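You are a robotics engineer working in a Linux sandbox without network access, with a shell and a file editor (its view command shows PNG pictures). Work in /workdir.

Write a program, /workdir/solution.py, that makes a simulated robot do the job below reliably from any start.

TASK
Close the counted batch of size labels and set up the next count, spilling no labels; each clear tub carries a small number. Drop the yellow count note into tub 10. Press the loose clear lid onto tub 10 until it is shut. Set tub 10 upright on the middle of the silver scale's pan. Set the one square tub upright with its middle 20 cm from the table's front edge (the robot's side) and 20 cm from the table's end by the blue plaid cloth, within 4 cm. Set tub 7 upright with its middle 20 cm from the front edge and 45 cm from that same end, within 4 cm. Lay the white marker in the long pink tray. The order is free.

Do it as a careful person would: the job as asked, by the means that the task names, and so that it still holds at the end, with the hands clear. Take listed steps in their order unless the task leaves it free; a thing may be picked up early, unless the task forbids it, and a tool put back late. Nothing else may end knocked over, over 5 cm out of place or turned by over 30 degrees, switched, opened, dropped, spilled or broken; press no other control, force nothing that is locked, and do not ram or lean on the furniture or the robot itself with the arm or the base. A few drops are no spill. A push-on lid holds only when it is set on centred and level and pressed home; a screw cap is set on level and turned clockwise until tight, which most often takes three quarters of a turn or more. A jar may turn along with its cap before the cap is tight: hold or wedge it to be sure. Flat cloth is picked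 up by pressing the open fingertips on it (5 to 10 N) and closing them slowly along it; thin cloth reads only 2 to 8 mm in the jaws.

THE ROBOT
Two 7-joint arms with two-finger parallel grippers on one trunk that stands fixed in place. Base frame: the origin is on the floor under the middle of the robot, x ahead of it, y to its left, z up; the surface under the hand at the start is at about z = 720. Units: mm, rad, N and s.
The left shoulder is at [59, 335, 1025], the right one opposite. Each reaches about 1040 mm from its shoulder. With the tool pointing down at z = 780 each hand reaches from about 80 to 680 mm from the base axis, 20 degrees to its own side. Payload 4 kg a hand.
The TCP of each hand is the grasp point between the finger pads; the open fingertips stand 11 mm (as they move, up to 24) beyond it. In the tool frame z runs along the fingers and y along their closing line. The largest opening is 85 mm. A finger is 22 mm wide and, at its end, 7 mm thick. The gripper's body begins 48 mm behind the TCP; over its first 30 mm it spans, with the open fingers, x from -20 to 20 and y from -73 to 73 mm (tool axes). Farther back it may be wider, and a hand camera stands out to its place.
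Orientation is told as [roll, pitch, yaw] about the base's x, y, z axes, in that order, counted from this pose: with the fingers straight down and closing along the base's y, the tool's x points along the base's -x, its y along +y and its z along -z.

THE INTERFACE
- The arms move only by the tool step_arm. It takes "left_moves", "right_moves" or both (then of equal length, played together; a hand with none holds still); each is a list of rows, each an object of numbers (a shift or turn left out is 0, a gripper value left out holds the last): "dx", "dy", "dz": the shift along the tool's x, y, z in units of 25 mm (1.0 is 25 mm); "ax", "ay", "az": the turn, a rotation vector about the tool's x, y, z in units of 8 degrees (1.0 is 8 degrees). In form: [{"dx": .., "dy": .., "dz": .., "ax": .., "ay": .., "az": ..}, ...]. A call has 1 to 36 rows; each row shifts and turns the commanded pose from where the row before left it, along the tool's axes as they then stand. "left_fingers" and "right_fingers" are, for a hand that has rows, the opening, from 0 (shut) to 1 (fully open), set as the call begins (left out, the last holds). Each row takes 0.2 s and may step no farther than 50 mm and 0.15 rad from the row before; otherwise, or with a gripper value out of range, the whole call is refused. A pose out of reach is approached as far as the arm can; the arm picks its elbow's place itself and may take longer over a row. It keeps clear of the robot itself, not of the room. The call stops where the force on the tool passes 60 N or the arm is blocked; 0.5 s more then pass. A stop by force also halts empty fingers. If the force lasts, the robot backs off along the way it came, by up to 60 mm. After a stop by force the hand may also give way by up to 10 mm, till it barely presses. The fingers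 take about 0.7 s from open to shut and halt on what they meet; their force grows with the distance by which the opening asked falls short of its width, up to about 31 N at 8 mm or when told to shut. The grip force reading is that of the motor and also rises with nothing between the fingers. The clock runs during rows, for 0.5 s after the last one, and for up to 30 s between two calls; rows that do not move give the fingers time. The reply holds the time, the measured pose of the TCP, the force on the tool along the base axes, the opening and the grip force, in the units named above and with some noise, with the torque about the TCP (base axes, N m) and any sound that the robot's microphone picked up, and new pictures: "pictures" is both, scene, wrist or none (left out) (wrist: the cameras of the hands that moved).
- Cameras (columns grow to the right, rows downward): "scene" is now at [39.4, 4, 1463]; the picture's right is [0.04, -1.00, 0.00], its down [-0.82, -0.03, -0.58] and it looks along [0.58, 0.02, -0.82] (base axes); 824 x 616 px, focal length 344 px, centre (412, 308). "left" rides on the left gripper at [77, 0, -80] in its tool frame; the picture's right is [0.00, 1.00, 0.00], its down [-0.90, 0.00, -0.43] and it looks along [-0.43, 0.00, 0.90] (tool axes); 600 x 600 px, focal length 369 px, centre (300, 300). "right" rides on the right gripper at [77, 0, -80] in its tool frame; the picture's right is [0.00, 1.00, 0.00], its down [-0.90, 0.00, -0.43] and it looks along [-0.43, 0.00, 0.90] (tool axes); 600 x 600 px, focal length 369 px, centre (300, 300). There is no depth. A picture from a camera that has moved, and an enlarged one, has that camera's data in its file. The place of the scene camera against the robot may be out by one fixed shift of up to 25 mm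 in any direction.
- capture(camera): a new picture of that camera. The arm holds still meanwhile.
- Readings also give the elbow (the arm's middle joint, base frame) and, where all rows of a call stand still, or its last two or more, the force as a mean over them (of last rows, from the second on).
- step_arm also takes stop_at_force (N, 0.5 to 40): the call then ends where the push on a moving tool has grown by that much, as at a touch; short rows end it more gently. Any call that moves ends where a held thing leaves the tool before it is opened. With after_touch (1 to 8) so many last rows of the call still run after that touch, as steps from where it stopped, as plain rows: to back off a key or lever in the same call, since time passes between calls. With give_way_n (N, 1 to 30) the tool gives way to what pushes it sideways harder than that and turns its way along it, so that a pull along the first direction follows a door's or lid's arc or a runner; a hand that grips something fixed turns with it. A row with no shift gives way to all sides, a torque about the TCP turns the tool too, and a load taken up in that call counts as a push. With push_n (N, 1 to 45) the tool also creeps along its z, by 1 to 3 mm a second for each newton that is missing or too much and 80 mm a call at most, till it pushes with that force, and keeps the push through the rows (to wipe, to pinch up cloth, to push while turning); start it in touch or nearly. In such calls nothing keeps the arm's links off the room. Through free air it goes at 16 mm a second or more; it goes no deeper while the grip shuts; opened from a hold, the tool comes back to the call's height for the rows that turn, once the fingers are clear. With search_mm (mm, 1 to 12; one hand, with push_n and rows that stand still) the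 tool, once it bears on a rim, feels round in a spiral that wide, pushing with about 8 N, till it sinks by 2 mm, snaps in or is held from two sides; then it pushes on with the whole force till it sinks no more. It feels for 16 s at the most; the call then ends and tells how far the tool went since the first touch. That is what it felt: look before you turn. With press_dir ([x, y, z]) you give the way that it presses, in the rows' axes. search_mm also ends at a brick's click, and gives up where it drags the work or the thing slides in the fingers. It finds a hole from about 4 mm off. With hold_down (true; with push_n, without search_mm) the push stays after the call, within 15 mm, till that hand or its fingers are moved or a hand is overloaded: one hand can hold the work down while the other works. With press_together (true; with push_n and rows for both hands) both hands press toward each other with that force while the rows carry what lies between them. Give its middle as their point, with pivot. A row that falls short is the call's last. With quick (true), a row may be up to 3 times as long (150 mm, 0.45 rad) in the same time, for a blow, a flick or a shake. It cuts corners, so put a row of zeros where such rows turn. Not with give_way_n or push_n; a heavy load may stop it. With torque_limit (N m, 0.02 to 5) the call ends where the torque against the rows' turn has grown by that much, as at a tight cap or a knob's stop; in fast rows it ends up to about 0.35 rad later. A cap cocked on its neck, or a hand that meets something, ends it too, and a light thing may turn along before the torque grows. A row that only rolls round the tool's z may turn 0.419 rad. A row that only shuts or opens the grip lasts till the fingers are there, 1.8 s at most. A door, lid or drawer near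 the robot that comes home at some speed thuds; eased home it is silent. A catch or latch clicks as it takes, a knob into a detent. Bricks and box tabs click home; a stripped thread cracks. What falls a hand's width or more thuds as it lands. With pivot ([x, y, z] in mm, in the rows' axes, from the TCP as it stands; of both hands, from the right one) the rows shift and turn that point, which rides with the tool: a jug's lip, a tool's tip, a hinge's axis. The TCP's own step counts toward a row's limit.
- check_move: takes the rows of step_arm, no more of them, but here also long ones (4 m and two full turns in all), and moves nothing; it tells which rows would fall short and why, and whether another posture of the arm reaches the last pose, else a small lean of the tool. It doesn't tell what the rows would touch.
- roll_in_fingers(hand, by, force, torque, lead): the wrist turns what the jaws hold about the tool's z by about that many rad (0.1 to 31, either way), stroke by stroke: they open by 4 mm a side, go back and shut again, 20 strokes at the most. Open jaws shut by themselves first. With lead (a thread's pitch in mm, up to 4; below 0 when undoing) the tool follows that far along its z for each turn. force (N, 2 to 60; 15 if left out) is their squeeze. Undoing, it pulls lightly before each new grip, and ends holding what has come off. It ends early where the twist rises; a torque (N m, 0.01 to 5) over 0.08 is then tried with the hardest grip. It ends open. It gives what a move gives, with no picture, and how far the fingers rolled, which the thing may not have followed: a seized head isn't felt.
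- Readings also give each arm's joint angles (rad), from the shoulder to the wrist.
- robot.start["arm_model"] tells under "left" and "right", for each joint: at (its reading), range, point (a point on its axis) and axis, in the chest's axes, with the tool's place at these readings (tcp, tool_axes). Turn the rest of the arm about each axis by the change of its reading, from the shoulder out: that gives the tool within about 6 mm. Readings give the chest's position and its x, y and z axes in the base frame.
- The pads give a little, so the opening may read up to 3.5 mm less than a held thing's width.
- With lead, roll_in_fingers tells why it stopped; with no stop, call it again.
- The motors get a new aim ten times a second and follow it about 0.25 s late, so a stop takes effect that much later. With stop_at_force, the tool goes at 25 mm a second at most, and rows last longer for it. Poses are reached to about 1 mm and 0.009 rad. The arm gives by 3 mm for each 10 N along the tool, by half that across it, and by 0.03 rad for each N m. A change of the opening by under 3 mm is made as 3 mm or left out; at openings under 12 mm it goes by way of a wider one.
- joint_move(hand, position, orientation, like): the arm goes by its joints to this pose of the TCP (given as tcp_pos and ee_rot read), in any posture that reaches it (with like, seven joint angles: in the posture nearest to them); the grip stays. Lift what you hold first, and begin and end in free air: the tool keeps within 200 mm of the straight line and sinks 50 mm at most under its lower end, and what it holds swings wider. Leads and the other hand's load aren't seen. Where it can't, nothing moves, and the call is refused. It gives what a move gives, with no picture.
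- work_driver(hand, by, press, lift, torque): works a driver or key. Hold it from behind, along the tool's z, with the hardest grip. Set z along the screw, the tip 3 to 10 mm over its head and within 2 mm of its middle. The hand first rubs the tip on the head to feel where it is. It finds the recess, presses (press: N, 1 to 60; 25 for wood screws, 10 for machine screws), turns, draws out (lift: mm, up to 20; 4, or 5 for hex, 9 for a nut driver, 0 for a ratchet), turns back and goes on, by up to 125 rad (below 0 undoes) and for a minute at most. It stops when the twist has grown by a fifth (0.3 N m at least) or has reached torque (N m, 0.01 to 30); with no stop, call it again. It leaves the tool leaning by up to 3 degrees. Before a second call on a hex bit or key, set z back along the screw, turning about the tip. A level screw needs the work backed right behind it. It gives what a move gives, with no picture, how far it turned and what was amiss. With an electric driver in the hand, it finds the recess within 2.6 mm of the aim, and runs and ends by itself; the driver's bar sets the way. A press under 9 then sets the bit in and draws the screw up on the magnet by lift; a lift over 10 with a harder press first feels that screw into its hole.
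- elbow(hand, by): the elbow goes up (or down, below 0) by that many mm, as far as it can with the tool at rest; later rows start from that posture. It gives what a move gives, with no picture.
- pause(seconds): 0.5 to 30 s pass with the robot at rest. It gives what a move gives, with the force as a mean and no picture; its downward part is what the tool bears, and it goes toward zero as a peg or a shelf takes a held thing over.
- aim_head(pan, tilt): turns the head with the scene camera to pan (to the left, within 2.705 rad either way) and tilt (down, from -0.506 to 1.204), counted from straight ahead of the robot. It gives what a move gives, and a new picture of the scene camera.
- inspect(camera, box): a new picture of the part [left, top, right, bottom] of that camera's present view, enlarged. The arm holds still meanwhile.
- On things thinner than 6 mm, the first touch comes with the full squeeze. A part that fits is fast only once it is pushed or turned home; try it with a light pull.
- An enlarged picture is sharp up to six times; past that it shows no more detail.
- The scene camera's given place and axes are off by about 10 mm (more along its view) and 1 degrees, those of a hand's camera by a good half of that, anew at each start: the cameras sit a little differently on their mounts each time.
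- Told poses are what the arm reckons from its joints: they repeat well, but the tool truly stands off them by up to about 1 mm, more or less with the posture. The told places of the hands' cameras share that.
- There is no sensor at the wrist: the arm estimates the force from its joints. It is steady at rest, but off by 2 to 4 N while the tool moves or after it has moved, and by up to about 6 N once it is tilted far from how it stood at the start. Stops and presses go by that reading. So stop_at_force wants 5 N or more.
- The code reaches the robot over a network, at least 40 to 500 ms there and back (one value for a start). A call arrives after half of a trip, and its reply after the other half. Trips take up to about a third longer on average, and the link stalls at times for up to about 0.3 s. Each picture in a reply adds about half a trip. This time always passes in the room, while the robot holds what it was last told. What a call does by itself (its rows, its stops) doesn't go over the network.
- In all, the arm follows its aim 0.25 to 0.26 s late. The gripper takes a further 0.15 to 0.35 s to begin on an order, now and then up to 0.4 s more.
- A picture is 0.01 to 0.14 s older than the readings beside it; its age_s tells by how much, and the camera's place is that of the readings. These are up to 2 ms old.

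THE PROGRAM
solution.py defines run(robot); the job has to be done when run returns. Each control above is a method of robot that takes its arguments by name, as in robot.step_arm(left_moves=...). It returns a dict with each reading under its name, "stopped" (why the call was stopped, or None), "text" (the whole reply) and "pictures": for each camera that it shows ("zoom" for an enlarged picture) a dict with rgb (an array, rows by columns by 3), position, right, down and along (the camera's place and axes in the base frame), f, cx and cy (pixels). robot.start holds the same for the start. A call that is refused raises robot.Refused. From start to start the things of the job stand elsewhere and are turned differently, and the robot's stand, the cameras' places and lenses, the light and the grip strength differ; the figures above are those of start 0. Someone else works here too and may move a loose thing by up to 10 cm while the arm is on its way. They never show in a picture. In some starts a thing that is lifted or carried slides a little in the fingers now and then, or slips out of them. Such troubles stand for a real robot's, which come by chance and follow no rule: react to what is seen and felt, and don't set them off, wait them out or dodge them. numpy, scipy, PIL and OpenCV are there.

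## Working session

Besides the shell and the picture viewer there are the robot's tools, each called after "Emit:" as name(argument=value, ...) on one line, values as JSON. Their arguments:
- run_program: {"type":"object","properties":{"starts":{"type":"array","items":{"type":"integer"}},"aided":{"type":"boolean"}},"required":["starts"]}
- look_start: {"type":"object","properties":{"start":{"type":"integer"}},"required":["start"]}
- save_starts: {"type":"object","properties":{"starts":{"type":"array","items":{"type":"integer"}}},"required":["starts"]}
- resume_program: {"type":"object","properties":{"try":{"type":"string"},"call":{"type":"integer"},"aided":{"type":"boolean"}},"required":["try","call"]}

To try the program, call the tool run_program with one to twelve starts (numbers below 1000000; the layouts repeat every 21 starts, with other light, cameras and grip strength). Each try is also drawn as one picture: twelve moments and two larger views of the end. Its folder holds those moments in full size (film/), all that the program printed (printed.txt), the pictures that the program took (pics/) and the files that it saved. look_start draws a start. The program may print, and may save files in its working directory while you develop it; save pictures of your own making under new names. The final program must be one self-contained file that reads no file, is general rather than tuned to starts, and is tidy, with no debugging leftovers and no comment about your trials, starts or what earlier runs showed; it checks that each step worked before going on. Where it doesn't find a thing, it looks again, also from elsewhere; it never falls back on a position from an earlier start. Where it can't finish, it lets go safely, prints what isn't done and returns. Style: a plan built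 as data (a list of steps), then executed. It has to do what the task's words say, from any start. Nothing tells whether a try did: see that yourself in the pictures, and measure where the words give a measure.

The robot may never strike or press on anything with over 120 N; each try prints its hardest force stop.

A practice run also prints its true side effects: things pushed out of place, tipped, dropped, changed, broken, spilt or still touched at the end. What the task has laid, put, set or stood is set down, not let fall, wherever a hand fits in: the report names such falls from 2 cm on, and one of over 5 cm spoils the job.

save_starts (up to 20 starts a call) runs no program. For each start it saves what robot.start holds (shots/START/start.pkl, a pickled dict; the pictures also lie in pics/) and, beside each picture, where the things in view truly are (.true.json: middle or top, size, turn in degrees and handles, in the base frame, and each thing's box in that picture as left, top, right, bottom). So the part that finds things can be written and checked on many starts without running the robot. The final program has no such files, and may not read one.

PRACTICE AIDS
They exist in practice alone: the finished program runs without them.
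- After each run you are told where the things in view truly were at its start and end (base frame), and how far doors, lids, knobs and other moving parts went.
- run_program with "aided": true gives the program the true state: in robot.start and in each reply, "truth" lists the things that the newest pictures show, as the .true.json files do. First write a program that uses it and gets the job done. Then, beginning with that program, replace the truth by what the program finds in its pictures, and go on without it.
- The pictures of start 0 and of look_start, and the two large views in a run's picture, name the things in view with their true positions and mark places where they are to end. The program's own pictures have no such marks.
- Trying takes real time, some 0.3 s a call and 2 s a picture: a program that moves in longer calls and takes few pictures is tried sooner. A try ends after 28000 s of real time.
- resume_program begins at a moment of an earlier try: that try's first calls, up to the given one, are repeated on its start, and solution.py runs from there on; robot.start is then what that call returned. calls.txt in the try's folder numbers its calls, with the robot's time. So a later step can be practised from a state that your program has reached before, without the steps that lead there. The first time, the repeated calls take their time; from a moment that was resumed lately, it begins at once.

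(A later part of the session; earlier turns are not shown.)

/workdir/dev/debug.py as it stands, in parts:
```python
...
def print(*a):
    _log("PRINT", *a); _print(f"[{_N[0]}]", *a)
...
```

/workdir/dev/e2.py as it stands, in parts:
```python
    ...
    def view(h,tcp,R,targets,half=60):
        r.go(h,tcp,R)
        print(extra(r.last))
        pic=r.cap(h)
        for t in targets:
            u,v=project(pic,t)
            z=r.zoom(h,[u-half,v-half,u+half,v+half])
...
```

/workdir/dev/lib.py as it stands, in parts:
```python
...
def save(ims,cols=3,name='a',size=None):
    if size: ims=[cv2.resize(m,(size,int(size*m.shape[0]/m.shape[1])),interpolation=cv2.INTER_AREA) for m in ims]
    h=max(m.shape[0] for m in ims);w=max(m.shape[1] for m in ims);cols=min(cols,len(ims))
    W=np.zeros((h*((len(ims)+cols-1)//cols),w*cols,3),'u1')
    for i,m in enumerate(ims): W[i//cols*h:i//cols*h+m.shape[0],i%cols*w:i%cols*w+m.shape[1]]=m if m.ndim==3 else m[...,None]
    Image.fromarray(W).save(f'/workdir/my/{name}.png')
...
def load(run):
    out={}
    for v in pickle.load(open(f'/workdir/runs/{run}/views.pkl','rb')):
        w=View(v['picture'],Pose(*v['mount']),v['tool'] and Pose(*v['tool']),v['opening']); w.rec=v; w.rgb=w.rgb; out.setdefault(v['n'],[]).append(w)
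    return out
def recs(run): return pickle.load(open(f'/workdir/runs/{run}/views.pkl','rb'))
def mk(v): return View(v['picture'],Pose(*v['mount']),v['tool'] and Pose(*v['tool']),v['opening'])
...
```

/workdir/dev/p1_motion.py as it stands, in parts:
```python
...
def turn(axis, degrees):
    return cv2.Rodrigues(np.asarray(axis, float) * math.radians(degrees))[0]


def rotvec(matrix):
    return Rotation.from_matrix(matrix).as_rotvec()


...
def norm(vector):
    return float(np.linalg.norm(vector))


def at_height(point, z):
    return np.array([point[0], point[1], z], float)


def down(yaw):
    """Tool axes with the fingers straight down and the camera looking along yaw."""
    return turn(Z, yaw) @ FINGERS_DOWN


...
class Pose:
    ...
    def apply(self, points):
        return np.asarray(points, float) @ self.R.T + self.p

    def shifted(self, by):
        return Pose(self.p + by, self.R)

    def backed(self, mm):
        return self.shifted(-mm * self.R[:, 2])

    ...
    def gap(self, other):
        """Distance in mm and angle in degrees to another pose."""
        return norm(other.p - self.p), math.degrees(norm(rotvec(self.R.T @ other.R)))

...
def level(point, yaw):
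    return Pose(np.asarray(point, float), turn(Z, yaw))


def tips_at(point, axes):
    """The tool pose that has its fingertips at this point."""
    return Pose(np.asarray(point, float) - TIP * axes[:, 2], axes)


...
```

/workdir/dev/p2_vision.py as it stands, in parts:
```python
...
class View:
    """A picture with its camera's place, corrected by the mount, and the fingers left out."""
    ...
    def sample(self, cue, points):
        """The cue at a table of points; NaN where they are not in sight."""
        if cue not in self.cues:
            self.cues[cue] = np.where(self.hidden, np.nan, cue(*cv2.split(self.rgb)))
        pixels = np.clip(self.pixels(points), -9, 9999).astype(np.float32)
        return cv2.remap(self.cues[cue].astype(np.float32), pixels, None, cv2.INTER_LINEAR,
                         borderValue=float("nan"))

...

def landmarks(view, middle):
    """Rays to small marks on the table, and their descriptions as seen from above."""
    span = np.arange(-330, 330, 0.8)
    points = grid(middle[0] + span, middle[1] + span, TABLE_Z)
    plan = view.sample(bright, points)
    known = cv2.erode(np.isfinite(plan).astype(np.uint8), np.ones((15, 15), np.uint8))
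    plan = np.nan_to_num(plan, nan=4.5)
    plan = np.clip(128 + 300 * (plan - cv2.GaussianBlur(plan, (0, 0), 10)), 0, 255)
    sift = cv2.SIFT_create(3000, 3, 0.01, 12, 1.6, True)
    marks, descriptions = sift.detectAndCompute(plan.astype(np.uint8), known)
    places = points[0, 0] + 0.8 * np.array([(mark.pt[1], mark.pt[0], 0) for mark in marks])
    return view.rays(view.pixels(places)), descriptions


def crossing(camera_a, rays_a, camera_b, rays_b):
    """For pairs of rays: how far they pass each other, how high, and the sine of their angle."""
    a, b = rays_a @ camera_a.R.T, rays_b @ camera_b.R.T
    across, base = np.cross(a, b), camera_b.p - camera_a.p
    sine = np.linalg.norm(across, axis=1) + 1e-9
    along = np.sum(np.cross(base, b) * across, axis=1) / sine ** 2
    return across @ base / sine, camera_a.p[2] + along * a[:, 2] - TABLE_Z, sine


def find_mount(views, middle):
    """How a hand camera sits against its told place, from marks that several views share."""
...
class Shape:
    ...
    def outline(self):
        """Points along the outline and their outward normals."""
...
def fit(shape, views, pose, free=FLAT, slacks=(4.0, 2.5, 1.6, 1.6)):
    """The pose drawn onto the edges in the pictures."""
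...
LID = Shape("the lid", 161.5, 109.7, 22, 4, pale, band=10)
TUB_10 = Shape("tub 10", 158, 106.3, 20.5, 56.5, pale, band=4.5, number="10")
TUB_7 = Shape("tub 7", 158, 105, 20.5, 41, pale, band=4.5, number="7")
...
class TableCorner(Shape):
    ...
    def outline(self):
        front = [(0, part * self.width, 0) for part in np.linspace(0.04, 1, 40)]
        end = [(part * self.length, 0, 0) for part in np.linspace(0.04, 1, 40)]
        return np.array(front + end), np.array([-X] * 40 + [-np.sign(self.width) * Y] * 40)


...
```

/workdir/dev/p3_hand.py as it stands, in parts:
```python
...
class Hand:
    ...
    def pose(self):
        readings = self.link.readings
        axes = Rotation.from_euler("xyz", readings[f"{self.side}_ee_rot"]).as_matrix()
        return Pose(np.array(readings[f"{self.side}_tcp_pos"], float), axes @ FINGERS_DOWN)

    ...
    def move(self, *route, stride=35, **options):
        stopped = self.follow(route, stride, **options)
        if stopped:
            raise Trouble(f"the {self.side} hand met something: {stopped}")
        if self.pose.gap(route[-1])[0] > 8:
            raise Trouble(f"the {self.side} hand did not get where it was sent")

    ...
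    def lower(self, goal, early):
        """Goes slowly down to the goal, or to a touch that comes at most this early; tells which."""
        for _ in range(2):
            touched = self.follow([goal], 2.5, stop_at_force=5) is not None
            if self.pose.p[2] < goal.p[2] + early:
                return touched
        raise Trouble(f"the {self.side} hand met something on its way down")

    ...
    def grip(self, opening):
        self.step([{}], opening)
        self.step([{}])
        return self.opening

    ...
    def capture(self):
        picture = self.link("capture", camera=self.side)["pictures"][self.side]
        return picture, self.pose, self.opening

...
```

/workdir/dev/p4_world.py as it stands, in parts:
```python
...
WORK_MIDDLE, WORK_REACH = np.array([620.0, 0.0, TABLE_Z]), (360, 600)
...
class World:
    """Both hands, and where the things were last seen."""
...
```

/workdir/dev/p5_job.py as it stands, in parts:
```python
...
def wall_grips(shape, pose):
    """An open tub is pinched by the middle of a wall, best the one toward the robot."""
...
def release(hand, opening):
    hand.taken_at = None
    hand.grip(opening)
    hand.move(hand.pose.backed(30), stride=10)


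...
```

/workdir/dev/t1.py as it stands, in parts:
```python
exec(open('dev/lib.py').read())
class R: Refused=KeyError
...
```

View /workdir/my/a.png

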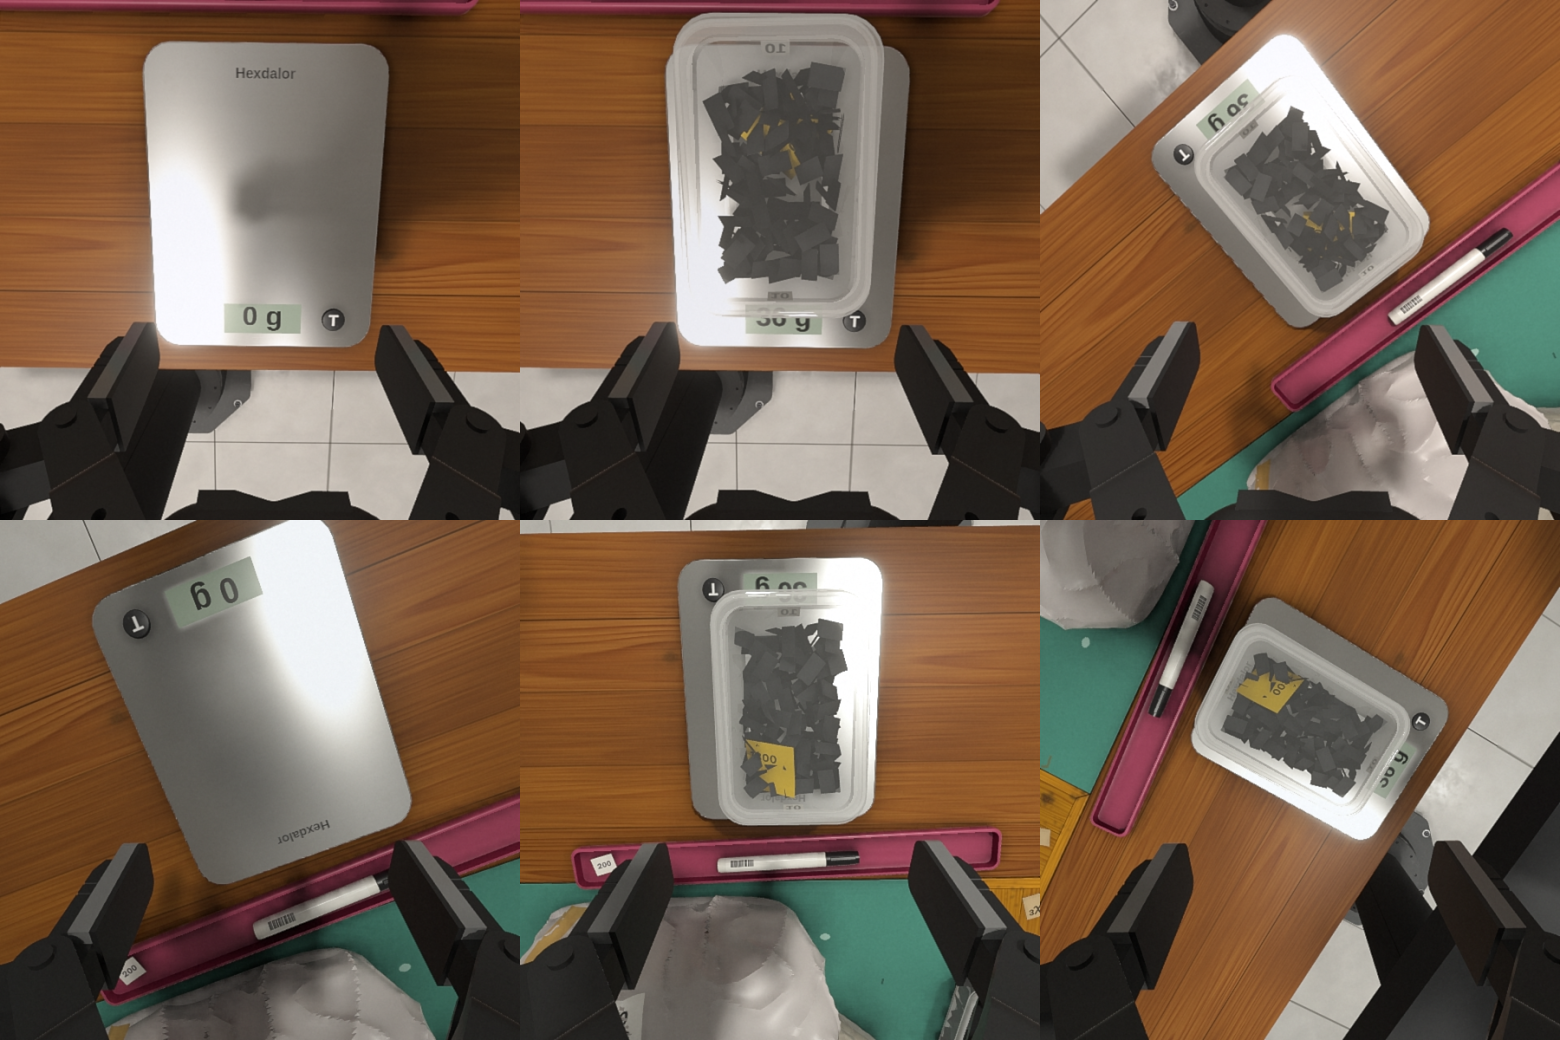

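```bash
cd /workdir && cat > dev/c5.py <<'EOF'
exec(open('dev/lib.py').read())
import inspect
src=open('dev/p2_vision.py').read()
def variant(mask):
    s=src[src.index('def landmarks'):src.index('def crossing')]
    if mask: s=s.replace("known = cv2.erode(np.isfinite(plan).astype(np.uint8)","known = cv2.erode((cv2.blur(np.nan_to_num(view.sample(wooden, points)),(5,5)) > 0.4).astype(np.uint8)")
    exec(s,globals())
sets=[]
for run in ('015_start0','015_start8'):
    R=recs(run)
    for k,sg in ((0,1),(5,-1)):
        mp=R[k]['mount'][0]
        al=[v for v in R if v['tool'] and np.allclose(v['mount'][0],mp) and v['opening']>80]
        sets.append((run,sg,[v['picture'] for v in R[k:k+5]],[v['picture'] for v in al[:5]+al[5::max(1,(len(al)-5)//9)]]))
for run,sg,P,A in sets:
    for mask,PP in ((0,P),(1,P),(1,A)):
        variant(mask); t=time.time()
        try: m=find_mount([View(p) for p in PP],WORK_MIDDLE+150*sg*Y); print(run,sg,mask,len(PP),m.p,np.degrees(rotvec(m.R)),round(time.time()-t))
        except Trouble as e: print(run,sg,mask,e)
EOF
python3 dev/c5.py
cat > dev/t2.py <<'EOF'
exec(open('dev/lib.py').read())
for run,n,name,sh in (('015_start8',76,'the lid',LID),('015_start8',238,'the lid',LID),('015_start8',261,'tub 10 with its lid',LID),('015_start8',317,'tub 10 with its lid',LID),('015_start0',149,'the lid',LID),('015_start8',79,'tub 10',LID),('015_start0',126,'tub 10',LID),('015_start0',291,'tub 10 with its lid',LID),('015_start0',369,'tub 7',TUB_7)):
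    B={v['n']:v for v in recs(run)}; w=mk(B[n]); f=max([x for x in B[n]['fits'] if x[0]==name and abs(x[2][2,2])>.9999],key=lambda x:x[3][0]); P=Pose(f[1],f[2])
    if name=='tub 10': P=fit(LID,[w],P.shifted(2.5*Z))
    pts,nr=sh.outline(); d=np.arange(3,-17,-1.)
    S=w.sample(pale,P.apply(pts[:,None]+d[:,None]*nr[:,None])); m=np.nanmedian(S-S[:,5:6],0)
    print(n,name[:8].ljust(8),' '.join(f'{x*100:4.0f}' for x in m))
EOF
python3 dev/t2.py
```

```text
015_start0 1 0 5 [ 7.07 -5.27 12.3 ] [ 0.12 -0.45  0.45] 2
015_start0 1 1 5 [ 7.71 -3.46  6.22] [ 0.13 -0.58  0.43] 1
015_start0 1 1 14 [ 6.5  -3.05  5.72] [ 0.22 -0.4   0.45] 4
015_start0 -1 0 5 [-2.01  1.27  2.19] [-0.06 -0.17  0.6 ] 1
015_start0 -1 1 5 [-2.32  1.1   1.99] [-0.1  -0.13  0.62] 1
015_start0 -1 1 15 [-4.04  1.53  1.6 ] [-0.04  0.1   0.78] 3
015_start8 1 0 5 [ 0.03 -1.96  2.07] [-0.45 -0.91  0.07] 1
015_start8 1 1 5 [-0.12 -1.98  1.87] [-0.45 -0.89  0.05] 1
015_start8 1 1 16 [-0.17 -2.17  1.06] [-0.45 -0.87  0.06] 5
015_start8 -1 0 5 [-3.27 -0.34 -8.78] [ 0.58  0.01 -0.67] 1
015_start8 -1 1 5 [-3.21 -0.68 -9.08] [ 0.53 -0.   -0.68] 1
015_start8 -1 1 16 [-3.37 -0.22 -9.32] [ 0.57 -0.02 -0.71] 4
76 the lid  -126 -125 -123  -88    3    0    0    0    1    1    1    1    1   -1  -22  -29  -50  -52  -53  -54
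238 the lid   -98  -99  -98  -80   -8    0    1    7   10    3   -1    0   -1   -0  -24  -33  -33  -34  -34  -36
261 tub 10 w -102 -102 -101  -66   -4    0    3    5    1   -6   -2   -0    1   -5  -28  -34  -40  -41  -41  -41
317 tub 10 w  -30  -30  -31  -17   -1    0    2    1   -0   -0    2    2    1   -0   -5   -6   -4   -6   -8   -8
149 the lid  -100  -99  -96  -61   -1    0    7   11    9    0   -1    1    4    0  -28  -32  -35  -37  -38  -38
79 tub 10    -40  -23  -25  -12    1    0   -3   -5   -0    1    1    3   -9  -27  -26  -31    2   -8  -32  -40
126 tub 10    -45  -19  -25  -24    0    0   -3    5   54   45   23   11    3   27   53   30    2    4    3    4
291 tub 10 w -114 -114 -119  -64   -4    0    1    9    5    4    8  -26  -46  -34  -60 -122 -125 -120 -118 -115
369 tub 7     -79  -80  -73  -18   -1    0  -15  -45  -49  -34   -8  -34  -49  -49  -51  -53  -54  -54  -59  -62
```

```bash
cd /workdir && cat > dev/t2.py <<'EOF'
exec(open('dev/lib.py').read())
def even(w,P):
    pts,nr=LID.outline(); d=-np.arange(2,9.6,.75)
    S=w.sample(pale,P.apply(pts[:,None]+d[:,None]*nr[:,None])); r=np.ptp(S,axis=1); return np.nanmedian(r)
for run in ('015_start8','015_start0','014_start8'):
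    good=[];bad=[]
    for v in recs(run):
        F=[x for x in v['fits'] if 'lid' in x[0] and x[3][0]>.5]
        if not F: continue
        w=mk(v); t=v['truth'].get('tub lid')
        for f in F:
            ok=t and norm(f[1][:2]-t['centre'][:2])<4 and abs(f[1][2]-t['centre'][2])<5
            (good if ok else bad).append((round(float(even(w,Pose(f[1],f[2]))),2),v['n'],round(f[3][0],2)))
    print(run,'good worst',sorted(good)[-6:],'\n   bad lowest',sorted(bad)[:10])
EOF
python3 dev/t2.py 2>/dev/null
```

```text
015_start8 good worst [(0.09, 317, 0.59), (0.11, 317, 0.69), (0.12, 264, 0.93), (0.13, 261, 1.0), (0.15, 238, 1.0), (0.15, 241, 1.0)] 
   bad lowest [(0.03, 102, 0.64), (0.03, 102, 0.65), (0.05, 210, 0.62), (0.05, 210, 0.62), (0.11, 317, 0.55), (0.26, 210, 0.52), (0.43, 360, 0.67), (0.44, 356, 0.56), (0.45, 360, 0.68), (0.47, 360, 0.59)]
015_start0 good worst [(0.09, 254, 0.62), (0.09, 256, 0.69), (0.12, 152, 1.0), (0.13, 198, 1.0), (0.14, 149, 1.0), (0.14, 201, 1.0)] 
   bad lowest [(0.1, 254, 0.55), (0.12, 254, 0.77), (0.14, 254, 0.55), (0.43, 285, 0.92), (0.45, 289, 0.69), (0.46, 289, 0.88), (0.46, 423, 0.78), (0.48, 291, 0.77), (0.48, 425, 0.51), (0.5, 291, 0.98)]
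014_start8 good worst [(0.15, 139, 0.73), (0.15, 152, 0.96), (0.15, 230, 0.96), (0.15, 251, 1.0), (0.15, 272, 0.96), (0.16, 131, 0.92)] 
   bad lowest [(0.13, 139, 0.56)]
```

```bash
cd /workdir && cat > dev/t2.py <<'EOF'
exec(open('dev/lib.py').read())
last={}
for v in recs('015_start8'):
    for k in ('number 10 tub','tub lid','count note'):
        t=v['truth'].get(k)
        if t and (k not in last or norm(np.array(t['centre'])-last[k])>2.5 or 64<=v['n']<=79) and v['n']<230: print(v['n'],k,t['centre'],t.get('yaw')); last[k]=np.array(t['centre'])
EOF
python3 dev/t2.py 2>/dev/null; sed -n '66,82p;104,120p' runs/015_start8/calls.txt | cut -c1-90
```

```text
14 number 10 tub [487.0, 70.0, 749.0] 99.0
14 count note [590.0, 310.0, 721.0] None
27 tub lid [550.0, -70.0, 723.0] -90.0
51 count note [481.0, 542.0, 721.0] None
64 number 10 tub [487.0, 70.0, 749.0] 99.0
64 tub lid [550.0, -70.0, 723.0] -90.0
64 count note [486.0, 67.0, 838.0] None
73 number 10 tub [509.0, 32.0, 749.0] 111.0
73 tub lid [552.0, -73.0, 723.0] -89.0
73 count note [508.0, 25.0, 733.0] None
76 number 10 tub [509.0, 32.0, 749.0] 111.0
76 tub lid [552.0, -73.0, 723.0] -89.0
76 count note [510.0, 25.0, 732.0] None
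79 number 10 tub [509.0, 32.0, 749.0] 111.0
79 tub lid [552.0, -73.0, 723.0] -89.0
79 count note [509.0, 25.0, 731.0] None
102 tub lid [552.0, -82.0, 723.0] -89.0
119 number 10 tub [498.0, 67.0, 749.0] 105.0
119 tub lid [480.0, 47.0, 823.0] -70.0
119 count note [497.0, 62.0, 729.0] None
129 tub lid [552.0, -81.0, 723.0] -89.0
150 tub lid [553.0, -97.0, 723.0] -88.0
228 tub lid [472.0, 83.0, 823.0] -75.0
66 150.6 s step_arm
67 151.7 s step_arm
68 152.5 s step_arm
69 153.9 s step_arm
70 155.1 s step_arm
71 158.6 s joint_move
72 160.1 s step_arm
73 160.2 s capture
74 162.3 s joint_move
75 163.3 s step_arm
76 163.4 s capture
77 164.6 s step_arm
78 166.6 s joint_move
79 166.7 s capture
80 167.9 s step_arm
81 168.0 s capture
82 174.6 s joint_move
104 209.0 s capture
105 219.1 s joint_move
106 223.5 s joint_move
107 224.9 s step_arm
108 225.8 s step_arm
109 226.1 s capture
110 227.4 s step_arm
111 229.2 s step_arm
112 230.8 s step_arm
113 231.5 s step_arm
114 232.7 s step_arm
115 233.5 s step_arm
116 235.9 s step_arm
117 238.3 s step_arm
118 239.4 s step_arm
119 239.5 s capture
120 246.2 s step_arm
```

```bash
cd /workdir && cat > solution.py <<'EOF'
def show(o,tag):
    print(tag,round(o['time_s'],1),[(t['name'],t['centre'],t.get('yaw')) for t in o['truth'] if t['name'] in ('number 10 tub','count note')])
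def run(robot):
    for k in range(3):
        show(robot.capture(camera='left'),k)
        robot.pause(seconds=3)
EOF
```

```text
(no output)
```

Emit:
resume_program(try="015_start8", call=69, aided=true)

```text
start 8: the program crashed; ended at 154 s after 1 calls; force stops 0; side effects: none; picture: runs/016_start8/film.png
truly, at the start (base frame, mm): count note middle [590.0, 310.0, 721.0], its own corners [[561.0, 323.0, 722.0], [576.0, 281.0, 722.0], [619.0, 297.0, 720.0], [604.0, 338.0, 720.0]], 100% lying open; number 10 tub middle [487.0, 70.0, 749.0], turned 99.0 degrees; kitchen scale pan top [538.0, -250.0, 738.0], turned -90.0 degrees; marker pen middle [784.0, 58.0, 727.0], turned -37.0 degrees; pen tray top [675.0, -185.0, 724.0], turned -90.0 degrees; number 7 tub middle [878.0, -34.0, 742.0], turned -101.0 degrees; square number 8 tub middle [800.0, 256.0, 756.0], turned -90.0 degrees; tub lid middle [550.0, -70.0, 723.0], turned -90.0 degrees; kitchen scale middle [520.0, -250.0, 729.0], turned -90.0 degrees; kitchen scale tare button middle [434.0, -305.0, 739.0], slid to -0.0 (shut 0.0, open 2.0); long pink tray middle [675.0, -185.0, 725.0], turned -90.0 degrees; xxxl size label middle [742.0, 232.0, 728.0], its own corners [[749.0, 244.0, 730.0], [736.0, 243.0, 725.0], [735.0, 220.0, 726.0], [748.0, 220.0, 733.0]], 100% lying open; count slip middle [676.0, -3.0, 724.0], its own corners [[665.0, 5.0, 725.0], [670.0, -16.0, 725.0], [688.0, -12.0, 725.0], [683.0, 10.0, 725.0]], 100% lying open; xxxl size label middle [750.0, 264.0, 729.0], its own corners [[759.0, 274.0, 730.0], [745.0, 277.0, 729.0], [741.0, 253.0, 728.0], [754.0, 251.0, 730.0]], 100% lying open; xxxl size label middle [748.0, 293.0, 727.0], its own corners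 [[753.0, 306.0, 725.0], [739.0, 304.0, 725.0], [742.0, 280.0, 727.0], [756.0, 282.0, 728.0]], 100% lying open; xxxl size label middle [748.0, 224.0, 729.0], its own corners [[744.0, 237.0, 727.0], [757.0, 235.0, 731.0], [753.0, 211.0, 731.0], [740.0, 213.0, 728.0]], 100% lying open
truly, at the end (base frame, mm): count note middle [478.0, 62.0, 737.0], its own corners [[451.0, 68.0, 750.0], [466.0, 33.0, 729.0], [507.0, 54.0, 725.0], [491.0, 89.0, 746.0]], 98% lying open; number 10 tub middle [487.0, 62.0, 749.0], turned 102.0 degrees; kitchen scale pan top [538.0, -250.0, 738.0], turned -90.0 degrees; marker pen middle [784.0, 58.0, 727.0], turned -37.0 degrees; pen tray top [675.0, -185.0, 724.0], turned -90.0 degrees; number 7 tub middle [878.0, -34.0, 742.0], turned -101.0 degrees; square number 8 tub middle [800.0, 256.0, 756.0], turned -90.0 degrees; tub lid middle [550.0, -70.0, 723.0], turned -90.0 degrees; count slip middle [676.0, -3.0, 724.0], its own corners [[665.0, 5.0, 725.0], [670.0, -16.0, 725.0], [688.0, -12.0, 725.0], [683.0, 10.0, 725.0]], 100% lying open; tape tag middle [733.0, 10.0, 721.0], turned -72.0 degrees; marker cap middle [818.0, 103.0, 728.0], turned -37.0 degrees; long pink tray middle [675.0, -185.0, 725.0], turned -90.0 degrees; kitchen scale middle [520.0, -250.0, 729.0], turned -90.0 degrees; kitchen scale tare button middle [434.0, -305.0, 739.0], slid to -0.0 (shut 0.0, open 2.0); clear plastic bag middle [904.0, 98.0, 752.0]
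truly, parts that move: kitchen scale tare button slides from 0 (shut) to 2 (open) mm: -0 at the start, -0 to -0 on the way, -0 at the end
Traceback (most recent call last):
  File "solution.py", line 5, in run
    show(robot.capture(camera='left'),k)
    ~~~~^^^^^^^^^^^^^^^^^^^^^^^^^^^^^^^^
  File "solution.py", line 2, in show
    print(tag,round(o['time_s'],1),[(t['name'],t['centre'],t.get('yaw')) for t in o['truth'] if t['name'] in ('number 10 tub','count note')])
                    ~^^^^^^^^^^
KeyError: 'time_s'
```

```bash
cd /workdir && cat > solution.py <<'EOF'
def show(o,tag):
    print(tag,[(t['name'][:9],t['centre'],t.get('yaw')) for t in o['truth'] if t['name'] in ('number 10 tub','count note')])
def run(robot):
    for k in range(9):
        show(robot.capture(camera='left'),k)
        if k>3: robot.pause(seconds=0.5 if k<7 else 5)
EOF
```

```text
(no output)
```

Emit:
resume_program(try="015_start8", call=69, aided=true)

```text
start 8: the program ran to its end; ended at 170 s after 14 calls; force stops 0; side effects: none; picture: runs/017_start8/film.png
truly, at the start (base frame, mm): count note middle [590.0, 310.0, 721.0], its own corners [[561.0, 323.0, 722.0], [576.0, 281.0, 722.0], [619.0, 297.0, 720.0], [604.0, 338.0, 720.0]], 100% lying open; number 10 tub middle [487.0, 70.0, 749.0], turned 99.0 degrees; kitchen scale pan top [538.0, -250.0, 738.0], turned -90.0 degrees; marker pen middle [784.0, 58.0, 727.0], turned -37.0 degrees; pen tray top [675.0, -185.0, 724.0], turned -90.0 degrees; number 7 tub middle [878.0, -34.0, 742.0], turned -101.0 degrees; square number 8 tub middle [800.0, 256.0, 756.0], turned -90.0 degrees; tub lid middle [550.0, -70.0, 723.0], turned -90.0 degrees; kitchen scale middle [520.0, -250.0, 729.0],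 turned -90.0 degrees; kitchen scale tare button middle [434.0, -305.0, 739.0], slid to -0.0 (shut 0.0, open 2.0); long pink tray middle [675.0, -185.0, 725.0], turned -90.0 degrees; xxxl size label middle [742.0, 232.0, 728.0], its own corners [[749.0, 244.0, 730.0], [736.0, 243.0, 725.0], [735.0, 220.0, 726.0], [748.0, 220.0, 733.0]], 100% lying open; count slip middle [676.0, -3.0, 724.0], its own corners [[665.0, 5.0, 725.0], [670.0, -16.0, 725.0], [688.0, -12.0, 725.0], [683.0, 10.0, 725.0]], 100% lying open; xxxl size label middle [750.0, 264.0, 729.0], its own corners [[759.0, 274.0, 730.0], [745.0, 277.0, 729.0], [741.0, 253.0, 728.0], [754.0, 251.0, 730.0]], 100% lying open; xxxl size label middle [748.0, 293.0, 727.0], its own corners [[753.0, 306.0, 725.0], [739.0, 304.0, 725.0], [742.0, 280.0, 727.0], [756.0, 282.0, 728.0]], 100% lying open; xxxl size label middle [748.0, 224.0, 729.0], its own corners [[744.0, 237.0, 727.0], [757.0, 235.0, 731.0], [753.0, 211.0, 731.0], [740.0, 213.0, 728.0]], 100% lying open
truly, at the end (base frame, mm): count note middle [509.0, 25.0, 731.0], its own corners [[479.0, 23.0, 739.0], [509.0, -6.0, 726.0], [540.0, 27.0, 725.0], [510.0, 56.0, 738.0]], 100% lying open; number 10 tub middle [509.0, 32.0, 749.0], turned 111.0 degrees; kitchen scale pan top [538.0, -250.0, 738.0], turned -90.0 degrees; marker pen middle [784.0, 58.0, 727.0], turned -37.0 degrees; pen tray top [675.0, -185.0, 724.0], turned -90.0 degrees; number 7 tub middle [878.0, -34.0, 742.0], turned -101.0 degrees; square number 8 tub middle [800.0, 256.0, 756.0], turned -90.0 degrees; tub lid middle [552.0, -73.0, 723.0], turned -89.0 degrees; count slip middle [676.0, -3.0, 724.0], its own corners [[665.0, 5.0, 725.0], [670.0, -16.0, 725.0], [688.0, -12.0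, 725.0], [683.0, 10.0, 725.0]], 100% lying open; tape tag middle [733.0, 10.0, 721.0], turned -72.0 degrees; marker cap middle [818.0, 103.0, 728.0], turned -37.0 degrees; long pink tray middle [675.0, -185.0, 725.0], turned -90.0 degrees; kitchen scale middle [520.0, -250.0, 729.0], turned -90.0 degrees; kitchen scale tare button middle [434.0, -305.0, 739.0], slid to -0.0 (shut 0.0, open 2.0); clear plastic bag middle [904.0, 98.0, 752.0]
truly, parts that move: kitchen scale tare button slides from 0 (shut) to 2 (open) mm: -0 at the start, -0 to -0 on the way, -0 at the end
0 [('count not', [478.0, 62.0, 736.0], None), ('number 10', [487.0, 62.0, 749.0], 102.0)]
1 [('count not', [478.0, 62.0, 736.0], None), ('number 10', [487.0, 62.0, 749.0], 102.0)]
2 [('count not', [478.0, 62.0, 736.0], None), ('number 10', [487.0, 62.0, 749.0], 102.0)]
3 [('count not', [478.0, 62.0, 737.0], None), ('number 10', [487.0, 62.0, 749.0], 102.0)]
4 [('count not', [478.0, 62.0, 737.0], None), ('number 10', [487.0, 62.0, 749.0], 102.0)]
5 [('count not', [481.0, 59.0, 736.0], None), ('number 10', [489.0, 60.0, 749.0], 102.0)]
6 [('count not', [506.0, 26.0, 734.0], None), ('number 10', [509.0, 32.0, 749.0], 111.0)]
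7 [('count not', [508.0, 25.0, 733.0], None), ('number 10', [509.0, 32.0, 749.0], 111.0)]
8 [('count not', [510.0, 25.0, 732.0], None), ('number 10', [509.0, 32.0, 749.0], 111.0)]
```

```bash
cd /workdir && cat > solution.py <<'EOF'
def show(o,tag):
    print(tag,[(t['name'][:9],t['centre'],t.get('yaw')) for t in o['truth'] if t['name'] in ('number 10 tub','count note')])
def run(robot):
    show(robot.capture(camera='left'),'before')
    robot.pause(seconds=4)
    show(robot.capture(camera='left'),'4 s')
    o=robot.step_arm(left_moves=[{}],left_fingers=28/85); print(o['left_force'])
    show(robot.capture(camera='left'),'opened')
    robot.step_arm(left_moves=[{}])
    show(robot.capture(camera='left'),'opened')
    robot.step_arm(left_moves=[{'dz':-.3}]*4)
    for k in range(10):
        show(robot.capture(camera='left'),k)
        robot.pause(seconds=1 if k<5 else 20)
EOF
```

```text
(no output)
```

Emit:
resume_program(try="015_start8", call=66, aided=true)

```text
start 8: the program ran to its end; ended at 271 s after 28 calls; force stops 0; side effects: none; picture: runs/018_start8/film.png
truly, at the start (base frame, mm): count note middle [590.0, 310.0, 721.0], its own corners [[561.0, 323.0, 722.0], [576.0, 281.0, 722.0], [619.0, 297.0, 720.0], [604.0, 338.0, 720.0]], 100% lying open; number 10 tub middle [487.0, 70.0, 749.0], turned 99.0 degrees; kitchen scale pan top [538.0, -250.0, 738.0], turned -90.0 degrees; marker pen middle [784.0, 58.0, 727.0], turned -37.0 degrees; pen tray top [675.0, -185.0, 724.0], turned -90.0 degrees; number 7 tub middle [878.0, -34.0, 742.0], turned -101.0 degrees; square number 8 tub middle [800.0, 256.0, 756.0], turned -90.0 degrees; tub lid middle [550.0, -70.0, 723.0], turned -90.0 degrees; kitchen scale middle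 [520.0, -250.0, 729.0], turned -90.0 degrees; kitchen scale tare button middle [434.0, -305.0, 739.0], slid to -0.0 (shut 0.0, open 2.0); long pink tray middle [675.0, -185.0, 725.0], turned -90.0 degrees; xxxl size label middle [742.0, 232.0, 728.0], its own corners [[749.0, 244.0, 730.0], [736.0, 243.0, 725.0], [735.0, 220.0, 726.0], [748.0, 220.0, 733.0]], 100% lying open; count slip middle [676.0, -3.0, 724.0], its own corners [[665.0, 5.0, 725.0], [670.0, -16.0, 725.0], [688.0, -12.0, 725.0], [683.0, 10.0, 725.0]], 100% lying open; xxxl size label middle [750.0, 264.0, 729.0], its own corners [[759.0, 274.0, 730.0], [745.0, 277.0, 729.0], [741.0, 253.0, 728.0], [754.0, 251.0, 730.0]], 100% lying open; xxxl size label middle [748.0, 293.0, 727.0], its own corners [[753.0, 306.0, 725.0], [739.0, 304.0, 725.0], [742.0, 280.0, 727.0], [756.0, 282.0, 728.0]], 100% lying open; xxxl size label middle [748.0, 224.0, 729.0], its own corners [[744.0, 237.0, 727.0], [757.0, 235.0, 731.0], [753.0, 211.0, 731.0], [740.0, 213.0, 728.0]], 100% lying open
truly, at the end (base frame, mm): count note middle [539.0, -28.0, 733.0], its own corners [[509.0, -30.0, 743.0], [537.0, -59.0, 726.0], [570.0, -26.0, 725.0], [541.0, 2.0, 743.0]], 100% lying open; number 10 tub middle [536.0, -19.0, 749.0], turned 105.0 degrees; kitchen scale pan top [538.0, -250.0, 738.0], turned -90.0 degrees; marker pen middle [784.0, 58.0, 727.0], turned -37.0 degrees; pen tray top [679.0, -185.0, 724.0], turned -91.0 degrees; number 7 tub middle [878.0, -34.0, 742.0], turned -101.0 degrees; square number 8 tub middle [800.0, 256.0, 756.0], turned -90.0 degrees; count slip middle [682.0, -3.0, 724.0], its own corners [[671.0, 5.0, 725.0], [676.0, -16.0, 725.0], [694.0, -12.0, 725.0], [689.0, 9.0, 725.0]],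 100% lying open; tub lid middle [572.0, -109.0, 723.0], turned -75.0 degrees; tape tag middle [733.0, 10.0, 721.0], turned -72.0 degrees; marker cap middle [818.0, 103.0, 728.0], turned -37.0 degrees; long pink tray middle [679.0, -185.0, 725.0], turned -91.0 degrees; kitchen scale middle [520.0, -250.0, 729.0], turned -90.0 degrees; kitchen scale tare button middle [434.0, -305.0, 739.0], slid to -0.0 (shut 0.0, open 2.0); clear plastic bag middle [904.0, 98.0, 752.0]
truly, parts that move: kitchen scale tare button slides from 0 (shut) to 2 (open) mm: -0 at the start, -0 to -0 on the way, -0 at the end
before [('count not', [485.0, 69.0, 769.0], None), ('number 10', [487.0, 70.0, 749.0], 99.0)]
4 s [('count not', [485.0, 69.0, 769.0], None), ('number 10', [487.0, 70.0, 749.0], 99.0)]
[2.0, 1.8, -0.4]
opened [('count not', [483.0, 62.0, 737.0], None), ('number 10', [488.0, 67.0, 749.0], 100.0)]
opened [('count not', [484.0, 61.0, 737.0], None), ('number 10', [488.0, 66.0, 749.0], 100.0)]
0 [('count not', [484.0, 61.0, 736.0], None), ('number 10', [488.0, 66.0, 749.0], 100.0)]
1 [('count not', [485.0, 60.0, 736.0], None), ('number 10', [489.0, 65.0, 749.0], 101.0)]
2 [('count not', [537.0, -27.0, 734.0], None), ('number 10', [536.0, -19.0, 749.0], 105.0)]
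3 [('count not', [539.0, -28.0, 733.0], None), ('number 10', [536.0, -19.0, 749.0], 105.0)]
4 [('count not', [539.0, -28.0, 733.0], None), ('number 10', [536.0, -19.0, 749.0], 105.0)]
5 [('count not', [539.0, -28.0, 733.0], None), ('number 10', [536.0, -19.0, 749.0], 105.0)]
6 [('count not', [539.0, -28.0, 733.0], None), ('number 10', [536.0, -19.0, 749.0], 105.0)]
7 [('count not', [539.0, -28.0, 733.0], None), ('number 10', [536.0, -19.0, 749.0], 105.0)]
8 [('count not', [539.0, -28.0, 733.0], None), ('number 10', [536.0, -19.0, 749.0], 105.0)]
9 [('count not', [539.0, -28.0, 733.0], None), ('number 10', [536.0, -19.0, 749.0], 105.0)]
```

```bash
cd /workdir && cat > dev/xp.sh <<'EOF'
#!/bin/sh
# xp.sh exp.py start: parts + arm model literal + experiment (for resume)
cd /workdir; python3 - $2 > /tmp/model.py <<'PY'
import pickle,sys
s=pickle.load(open(f'shots/{sys.argv[1]}/start.pkl','rb'))
import numpy as np
def L(x): return {k:L(v) for k,v in x.items()} if isinstance(x,dict) else np.asarray(x).tolist()
print("_MODEL =",L({k:s[k] for k in ('arm_model','chest position','chest axes')}))
print('''
np.set_printoptions(precision=1, suppress=True, linewidth=200)
def mkworld(robot):
    robot.start.update(_MODEL); w=World(robot); w.link('pause',seconds=0.5); return w
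def show(w,side,tag,names=('number 10 tub','count note')):
    o=w.link('capture',camera=side); print(tag,[(t['name'][:9],t['centre'],t.get('yaw')) for t in o['truth'] if t['name'] in names])
''')
PY
cat dev/p[0-9]_*.py /tmp/model.py $1 > solution.py
EOF
chmod +x dev/xp.sh; cat > dev/x1.py <<'EOF'
def run(robot):
    w=mkworld(robot); h=w.hands[0]; tub=level((486.5,69.5,776.5),9.4)
    up=down(99.4)@turn(Y,0)
    h.move(Pose(tub.p+100*Z,up),stride=25)
    lean=up@turn(X,20)
    foot=at_height(tub.p,726)+20*np.sign(lean[:,2]@tub.R[:,0])*tub.R[:,0]
    goal=tips_at(foot-38*lean[:,2],lean)
    h.move(goal.backed(30),stride=15); show(w,'left','above')
    h.move(goal,stride=5,stop_at_force=8); show(w,'left','down')
    h.grip(12); show(w,'left','open')
    h.move(goal.backed(6),stride=2); show(w,'left','b6')
    h.move(goal.backed(30),stride=5); show(w,'left','b30')
    h.move(goal.backed(70),stride=15)
    for k in range(5):
        w.link('pause',seconds=1 if k<2 else 10); show(w,'left',k)
EOF
dev/xp.sh dev/x1.py 8
```

```text
(no output)
```

Emit:
resume_program(try="015_start8", call=65, aided=true)

```text
start 8: the program ran to its end; ended at 197 s after 24 calls; force stops 0; side effects: none; picture: runs/019_start8/film.png
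truly, at the start (base frame, mm): count note middle [590.0, 310.0, 721.0], its own corners [[561.0, 323.0, 722.0], [576.0, 281.0, 722.0], [619.0, 297.0, 720.0], [604.0, 338.0, 720.0]], 100% lying open; number 10 tub middle [487.0, 70.0, 749.0], turned 99.0 degrees; kitchen scale pan top [538.0, -250.0, 738.0], turned -90.0 degrees; marker pen middle [784.0, 58.0, 727.0], turned -37.0 degrees; pen tray top [675.0, -185.0, 724.0], turned -90.0 degrees; number 7 tub middle [878.0, -34.0, 742.0], turned -101.0 degrees; square number 8 tub middle [800.0, 256.0, 756.0], turned -90.0 degrees; tub lid middle [550.0, -70.0, 723.0], turned -90.0 degrees; kitchen scale middle [520.0, -250.0, 729.0], turned -90.0 degrees; kitchen scale tare button middle [434.0, -305.0, 739.0], slid to -0.0 (shut 0.0, open 2.0); long pink tray middle [675.0, -185.0, 725.0], turned -90.0 degrees; xxxl size label middle [742.0, 232.0, 728.0], its own corners [[749.0, 244.0, 730.0], [736.0, 243.0, 725.0], [735.0, 220.0, 726.0], [748.0, 220.0, 733.0]], 100% lying open; count slip middle [676.0, -3.0, 724.0], its own corners [[665.0, 5.0, 725.0], [670.0, -16.0, 725.0], [688.0, -12.0, 725.0], [683.0, 10.0, 725.0]], 100% lying open; xxxl size label middle [750.0, 264.0, 729.0], its own corners [[759.0, 274.0, 730.0], [745.0, 277.0, 729.0], [741.0, 253.0, 728.0], [754.0, 251.0, 730.0]], 100% lying open; xxxl size label middle [748.0, 293.0, 727.0], its own corners [[753.0, 306.0, 725.0], [739.0, 304.0, 725.0], [742.0, 280.0, 727.0], [756.0, 282.0, 728.0]], 100% lying open; xxxl size label middle [748.0, 224.0, 729.0], its own corners [[744.0, 237.0, 727.0], [757.0, 235.0, 731.0], [753.0, 211.0, 731.0], [740.0, 213.0, 728.0]], 100% lying open
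truly, at the end (base frame, mm): count note middle [530.0, 80.0, 735.0], its own corners [[502.0, 94.0, 741.0], [542.0, 109.0, 730.0], [556.0, 66.0, 727.0], [516.0, 52.0, 737.0]], 100% lying open; number 10 tub middle [522.0, 82.0, 749.0], turned 100.0 degrees; kitchen scale pan top [538.0, -250.0, 738.0], turned -90.0 degrees; marker pen middle [784.0, 58.0, 727.0], turned -37.0 degrees; pen tray top [675.0, -185.0, 724.0], turned -90.0 degrees; number 7 tub middle [878.0, -34.0, 742.0], turned -101.0 degrees; square number 8 tub middle [800.0, 256.0, 756.0], turned -90.0 degrees; tub lid middle [550.0, -70.0, 723.0], turned -90.0 degrees; count slip middle [676.0, -3.0, 724.0], its own corners [[665.0, 5.0, 725.0], [670.0, -16.0, 725.0], [688.0, -12.0, 725.0], [683.0, 10.0, 725.0]], 100% lying open; tape tag middle [733.0, 10.0, 721.0], turned -72.0 degrees; kitchen scale middle [520.0, -250.0, 729.0], turned -90.0 degrees; xxxl size label middle [742.0, 232.0, 728.0], its own corners [[749.0, 244.0, 730.0], [736.0, 243.0, 725.0], [735.0, 220.0, 726.0], [748.0, 220.0, 733.0]], 100% lying open; xxxl size label middle [748.0, 224.0, 729.0], its own corners [[744.0, 237.0, 727.0], [757.0, 235.0, 731.0], [753.0, 211.0, 731.0], [740.0, 213.0, 728.0]], 100% lying open; xxxl size label middle [749.0, 226.0, 728.0], its own corners [[759.0, 217.0, 730.0], [762.0, 231.0, 730.0], [740.0, 235.0, 725.0], [737.0, 222.0, 725.0]], 100% lying open; long pink tray middle [675.0, -185.0, 725.0], turned -90.0 degrees; xxxl size label middle [756.0, 215.0, 727.0], its own corners [[765.0, 225.0, 728.0], [752.0, 228.0, 726.0], [747.0, 205.0, 726.0], [760.0, 202.0, 727.0]], 100% lying open
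truly, parts that move: kitchen scale tare button slides from 0 (shut) to 2 (open) mm: -0 at the start, -0 to -0 on the way, -0 at the end
above [('count not', [485.0, 70.0, 776.0], None), ('number 10', [487.0, 70.0, 749.0], 99.0)]
down [('count not', [496.0, 72.0, 748.0], None), ('number 10', [487.0, 70.0, 749.0], 99.0)]
open [('count not', [530.0, 82.0, 736.0], None), ('number 10', [522.0, 82.0, 749.0], 100.0)]
b6 [('count not', [530.0, 81.0, 735.0], None), ('number 10', [522.0, 82.0, 749.0], 100.0)]
b30 [('count not', [530.0, 81.0, 735.0], None), ('number 10', [522.0, 82.0, 749.0], 100.0)]
0 [('count not', [530.0, 81.0, 736.0], None), ('number 10', [522.0, 82.0, 749.0], 100.0)]
1 [('count not', [530.0, 80.0, 735.0], None), ('number 10', [522.0, 82.0, 749.0], 100.0)]
2 [('count not', [530.0, 80.0, 735.0], None), ('number 10', [522.0, 82.0, 749.0], 100.0)]
3 [('count not', [530.0, 80.0, 735.0], None), ('number 10', [522.0, 82.0, 749.0], 100.0)]
4 [('count not', [530.0, 80.0, 735.0], None), ('number 10', [522.0, 82.0, 749.0], 100.0)]
```

```bash
cd /workdir && ls runs/019_start8/pics | grep png | tr '\n' ' '; python3 - <<'EOF'
import glob,cv2,numpy as np
from PIL import Image
F=sorted(glob.glob('runs/019_start8/pics/*left.png')); F=F[-10:]
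ims=[np.array(Image.open(F[i]).convert('RGB')) for i in (1,2,9)]
Image.fromarray(np.hstack([np.clip(255*(m/255.)**.6,0,255).astype('u1') for m in ims])).save('my/a.png')
EOF
```

```text
087_left.png 090_left.png 093_left.png 095_left.png 097_left.png 100_left.png 103_left.png 106_left.png 109_left.png 112_left.png 
```

View /workdir/my/a.png

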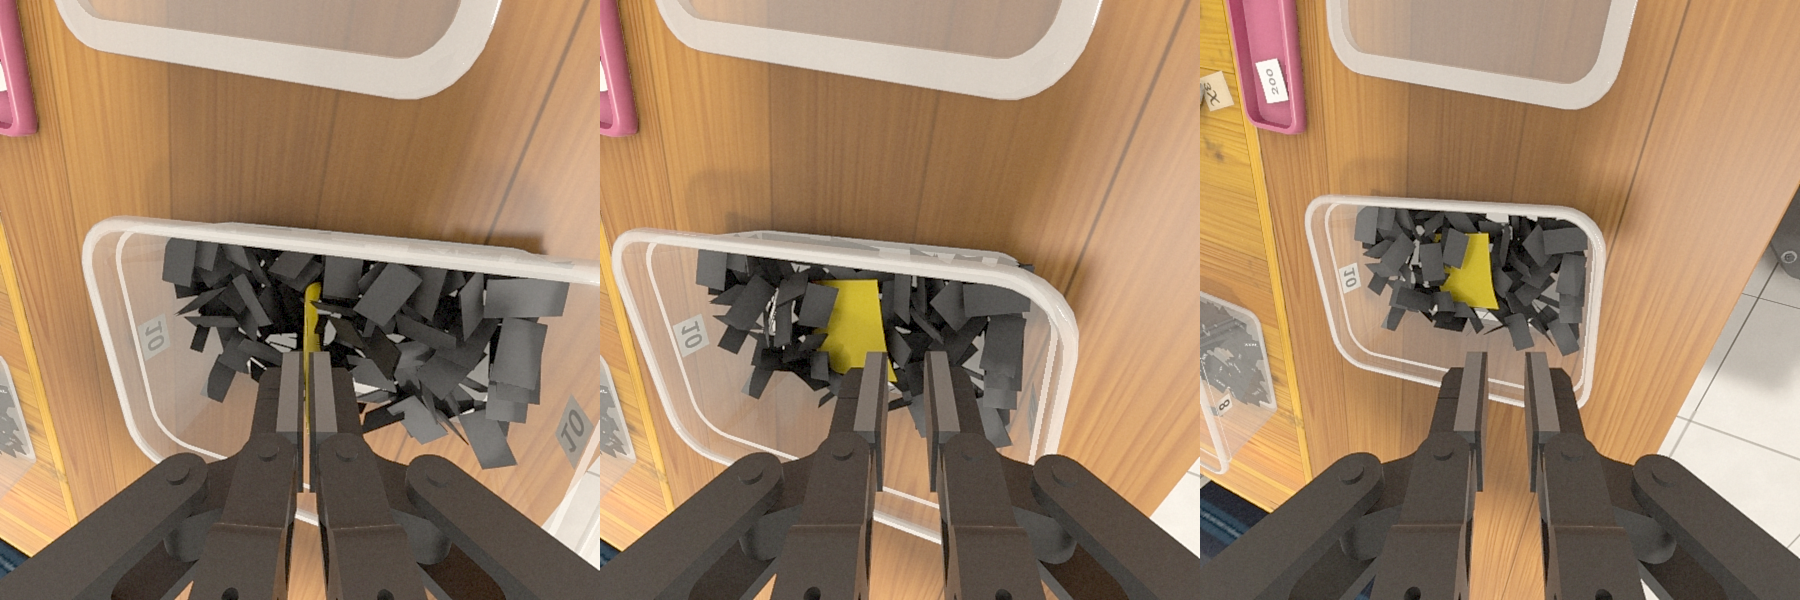

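```bash
cd /workdir && cat > dev/x1.py <<'EOF'
def run(robot):
    w=mkworld(robot); h=w.hands[0]; tub=level((486.5,69.5,776.5),9.4)
    up=down(189.4)
    goal=tips_at(tub.p+np.array([3,2,0]),up)
    h.move(goal,stride=15); show(w,'left','down')
    h.grip(28); show(w,'left','open')
    h.move(goal.backed(60),stride=15)
    for k in range(3):
        w.link('pause',seconds=3 if k<2 else 15); show(w,'left',k)
    t=[t for t in w.link.readings['truth'] if t['name']=='number 10 tub'][0]
    tub=level((*t['centre'][:2],776.5),t['yaw']-90)
    g=min((tub@g.hold for g in wall_grips(TUB_10,tub) if abs(g.hold.p[1])>40 and g.hold.tilt<12),key=lambda p:p.gap(h.pose)[1])
    h.move(g.backed(40)); h.move(g,stride=10); print(h.grip(0))
    h.move(g.shifted(30*Z),stride=8); show(w,'left','up')
    h.move(g.shifted(30*Z+150*Y),stride=20); h.move(g.shifted(10*Z+150*Y),stride=10); h.lower(g.shifted(150*Y),10); release(h,28); h.move(h.pose.backed(60))
    for k in range(3):
        show(w,'left',k); w.link('pause',seconds=10)
EOF
dev/xp.sh dev/x1.py 8
```

```text
(no output)
```

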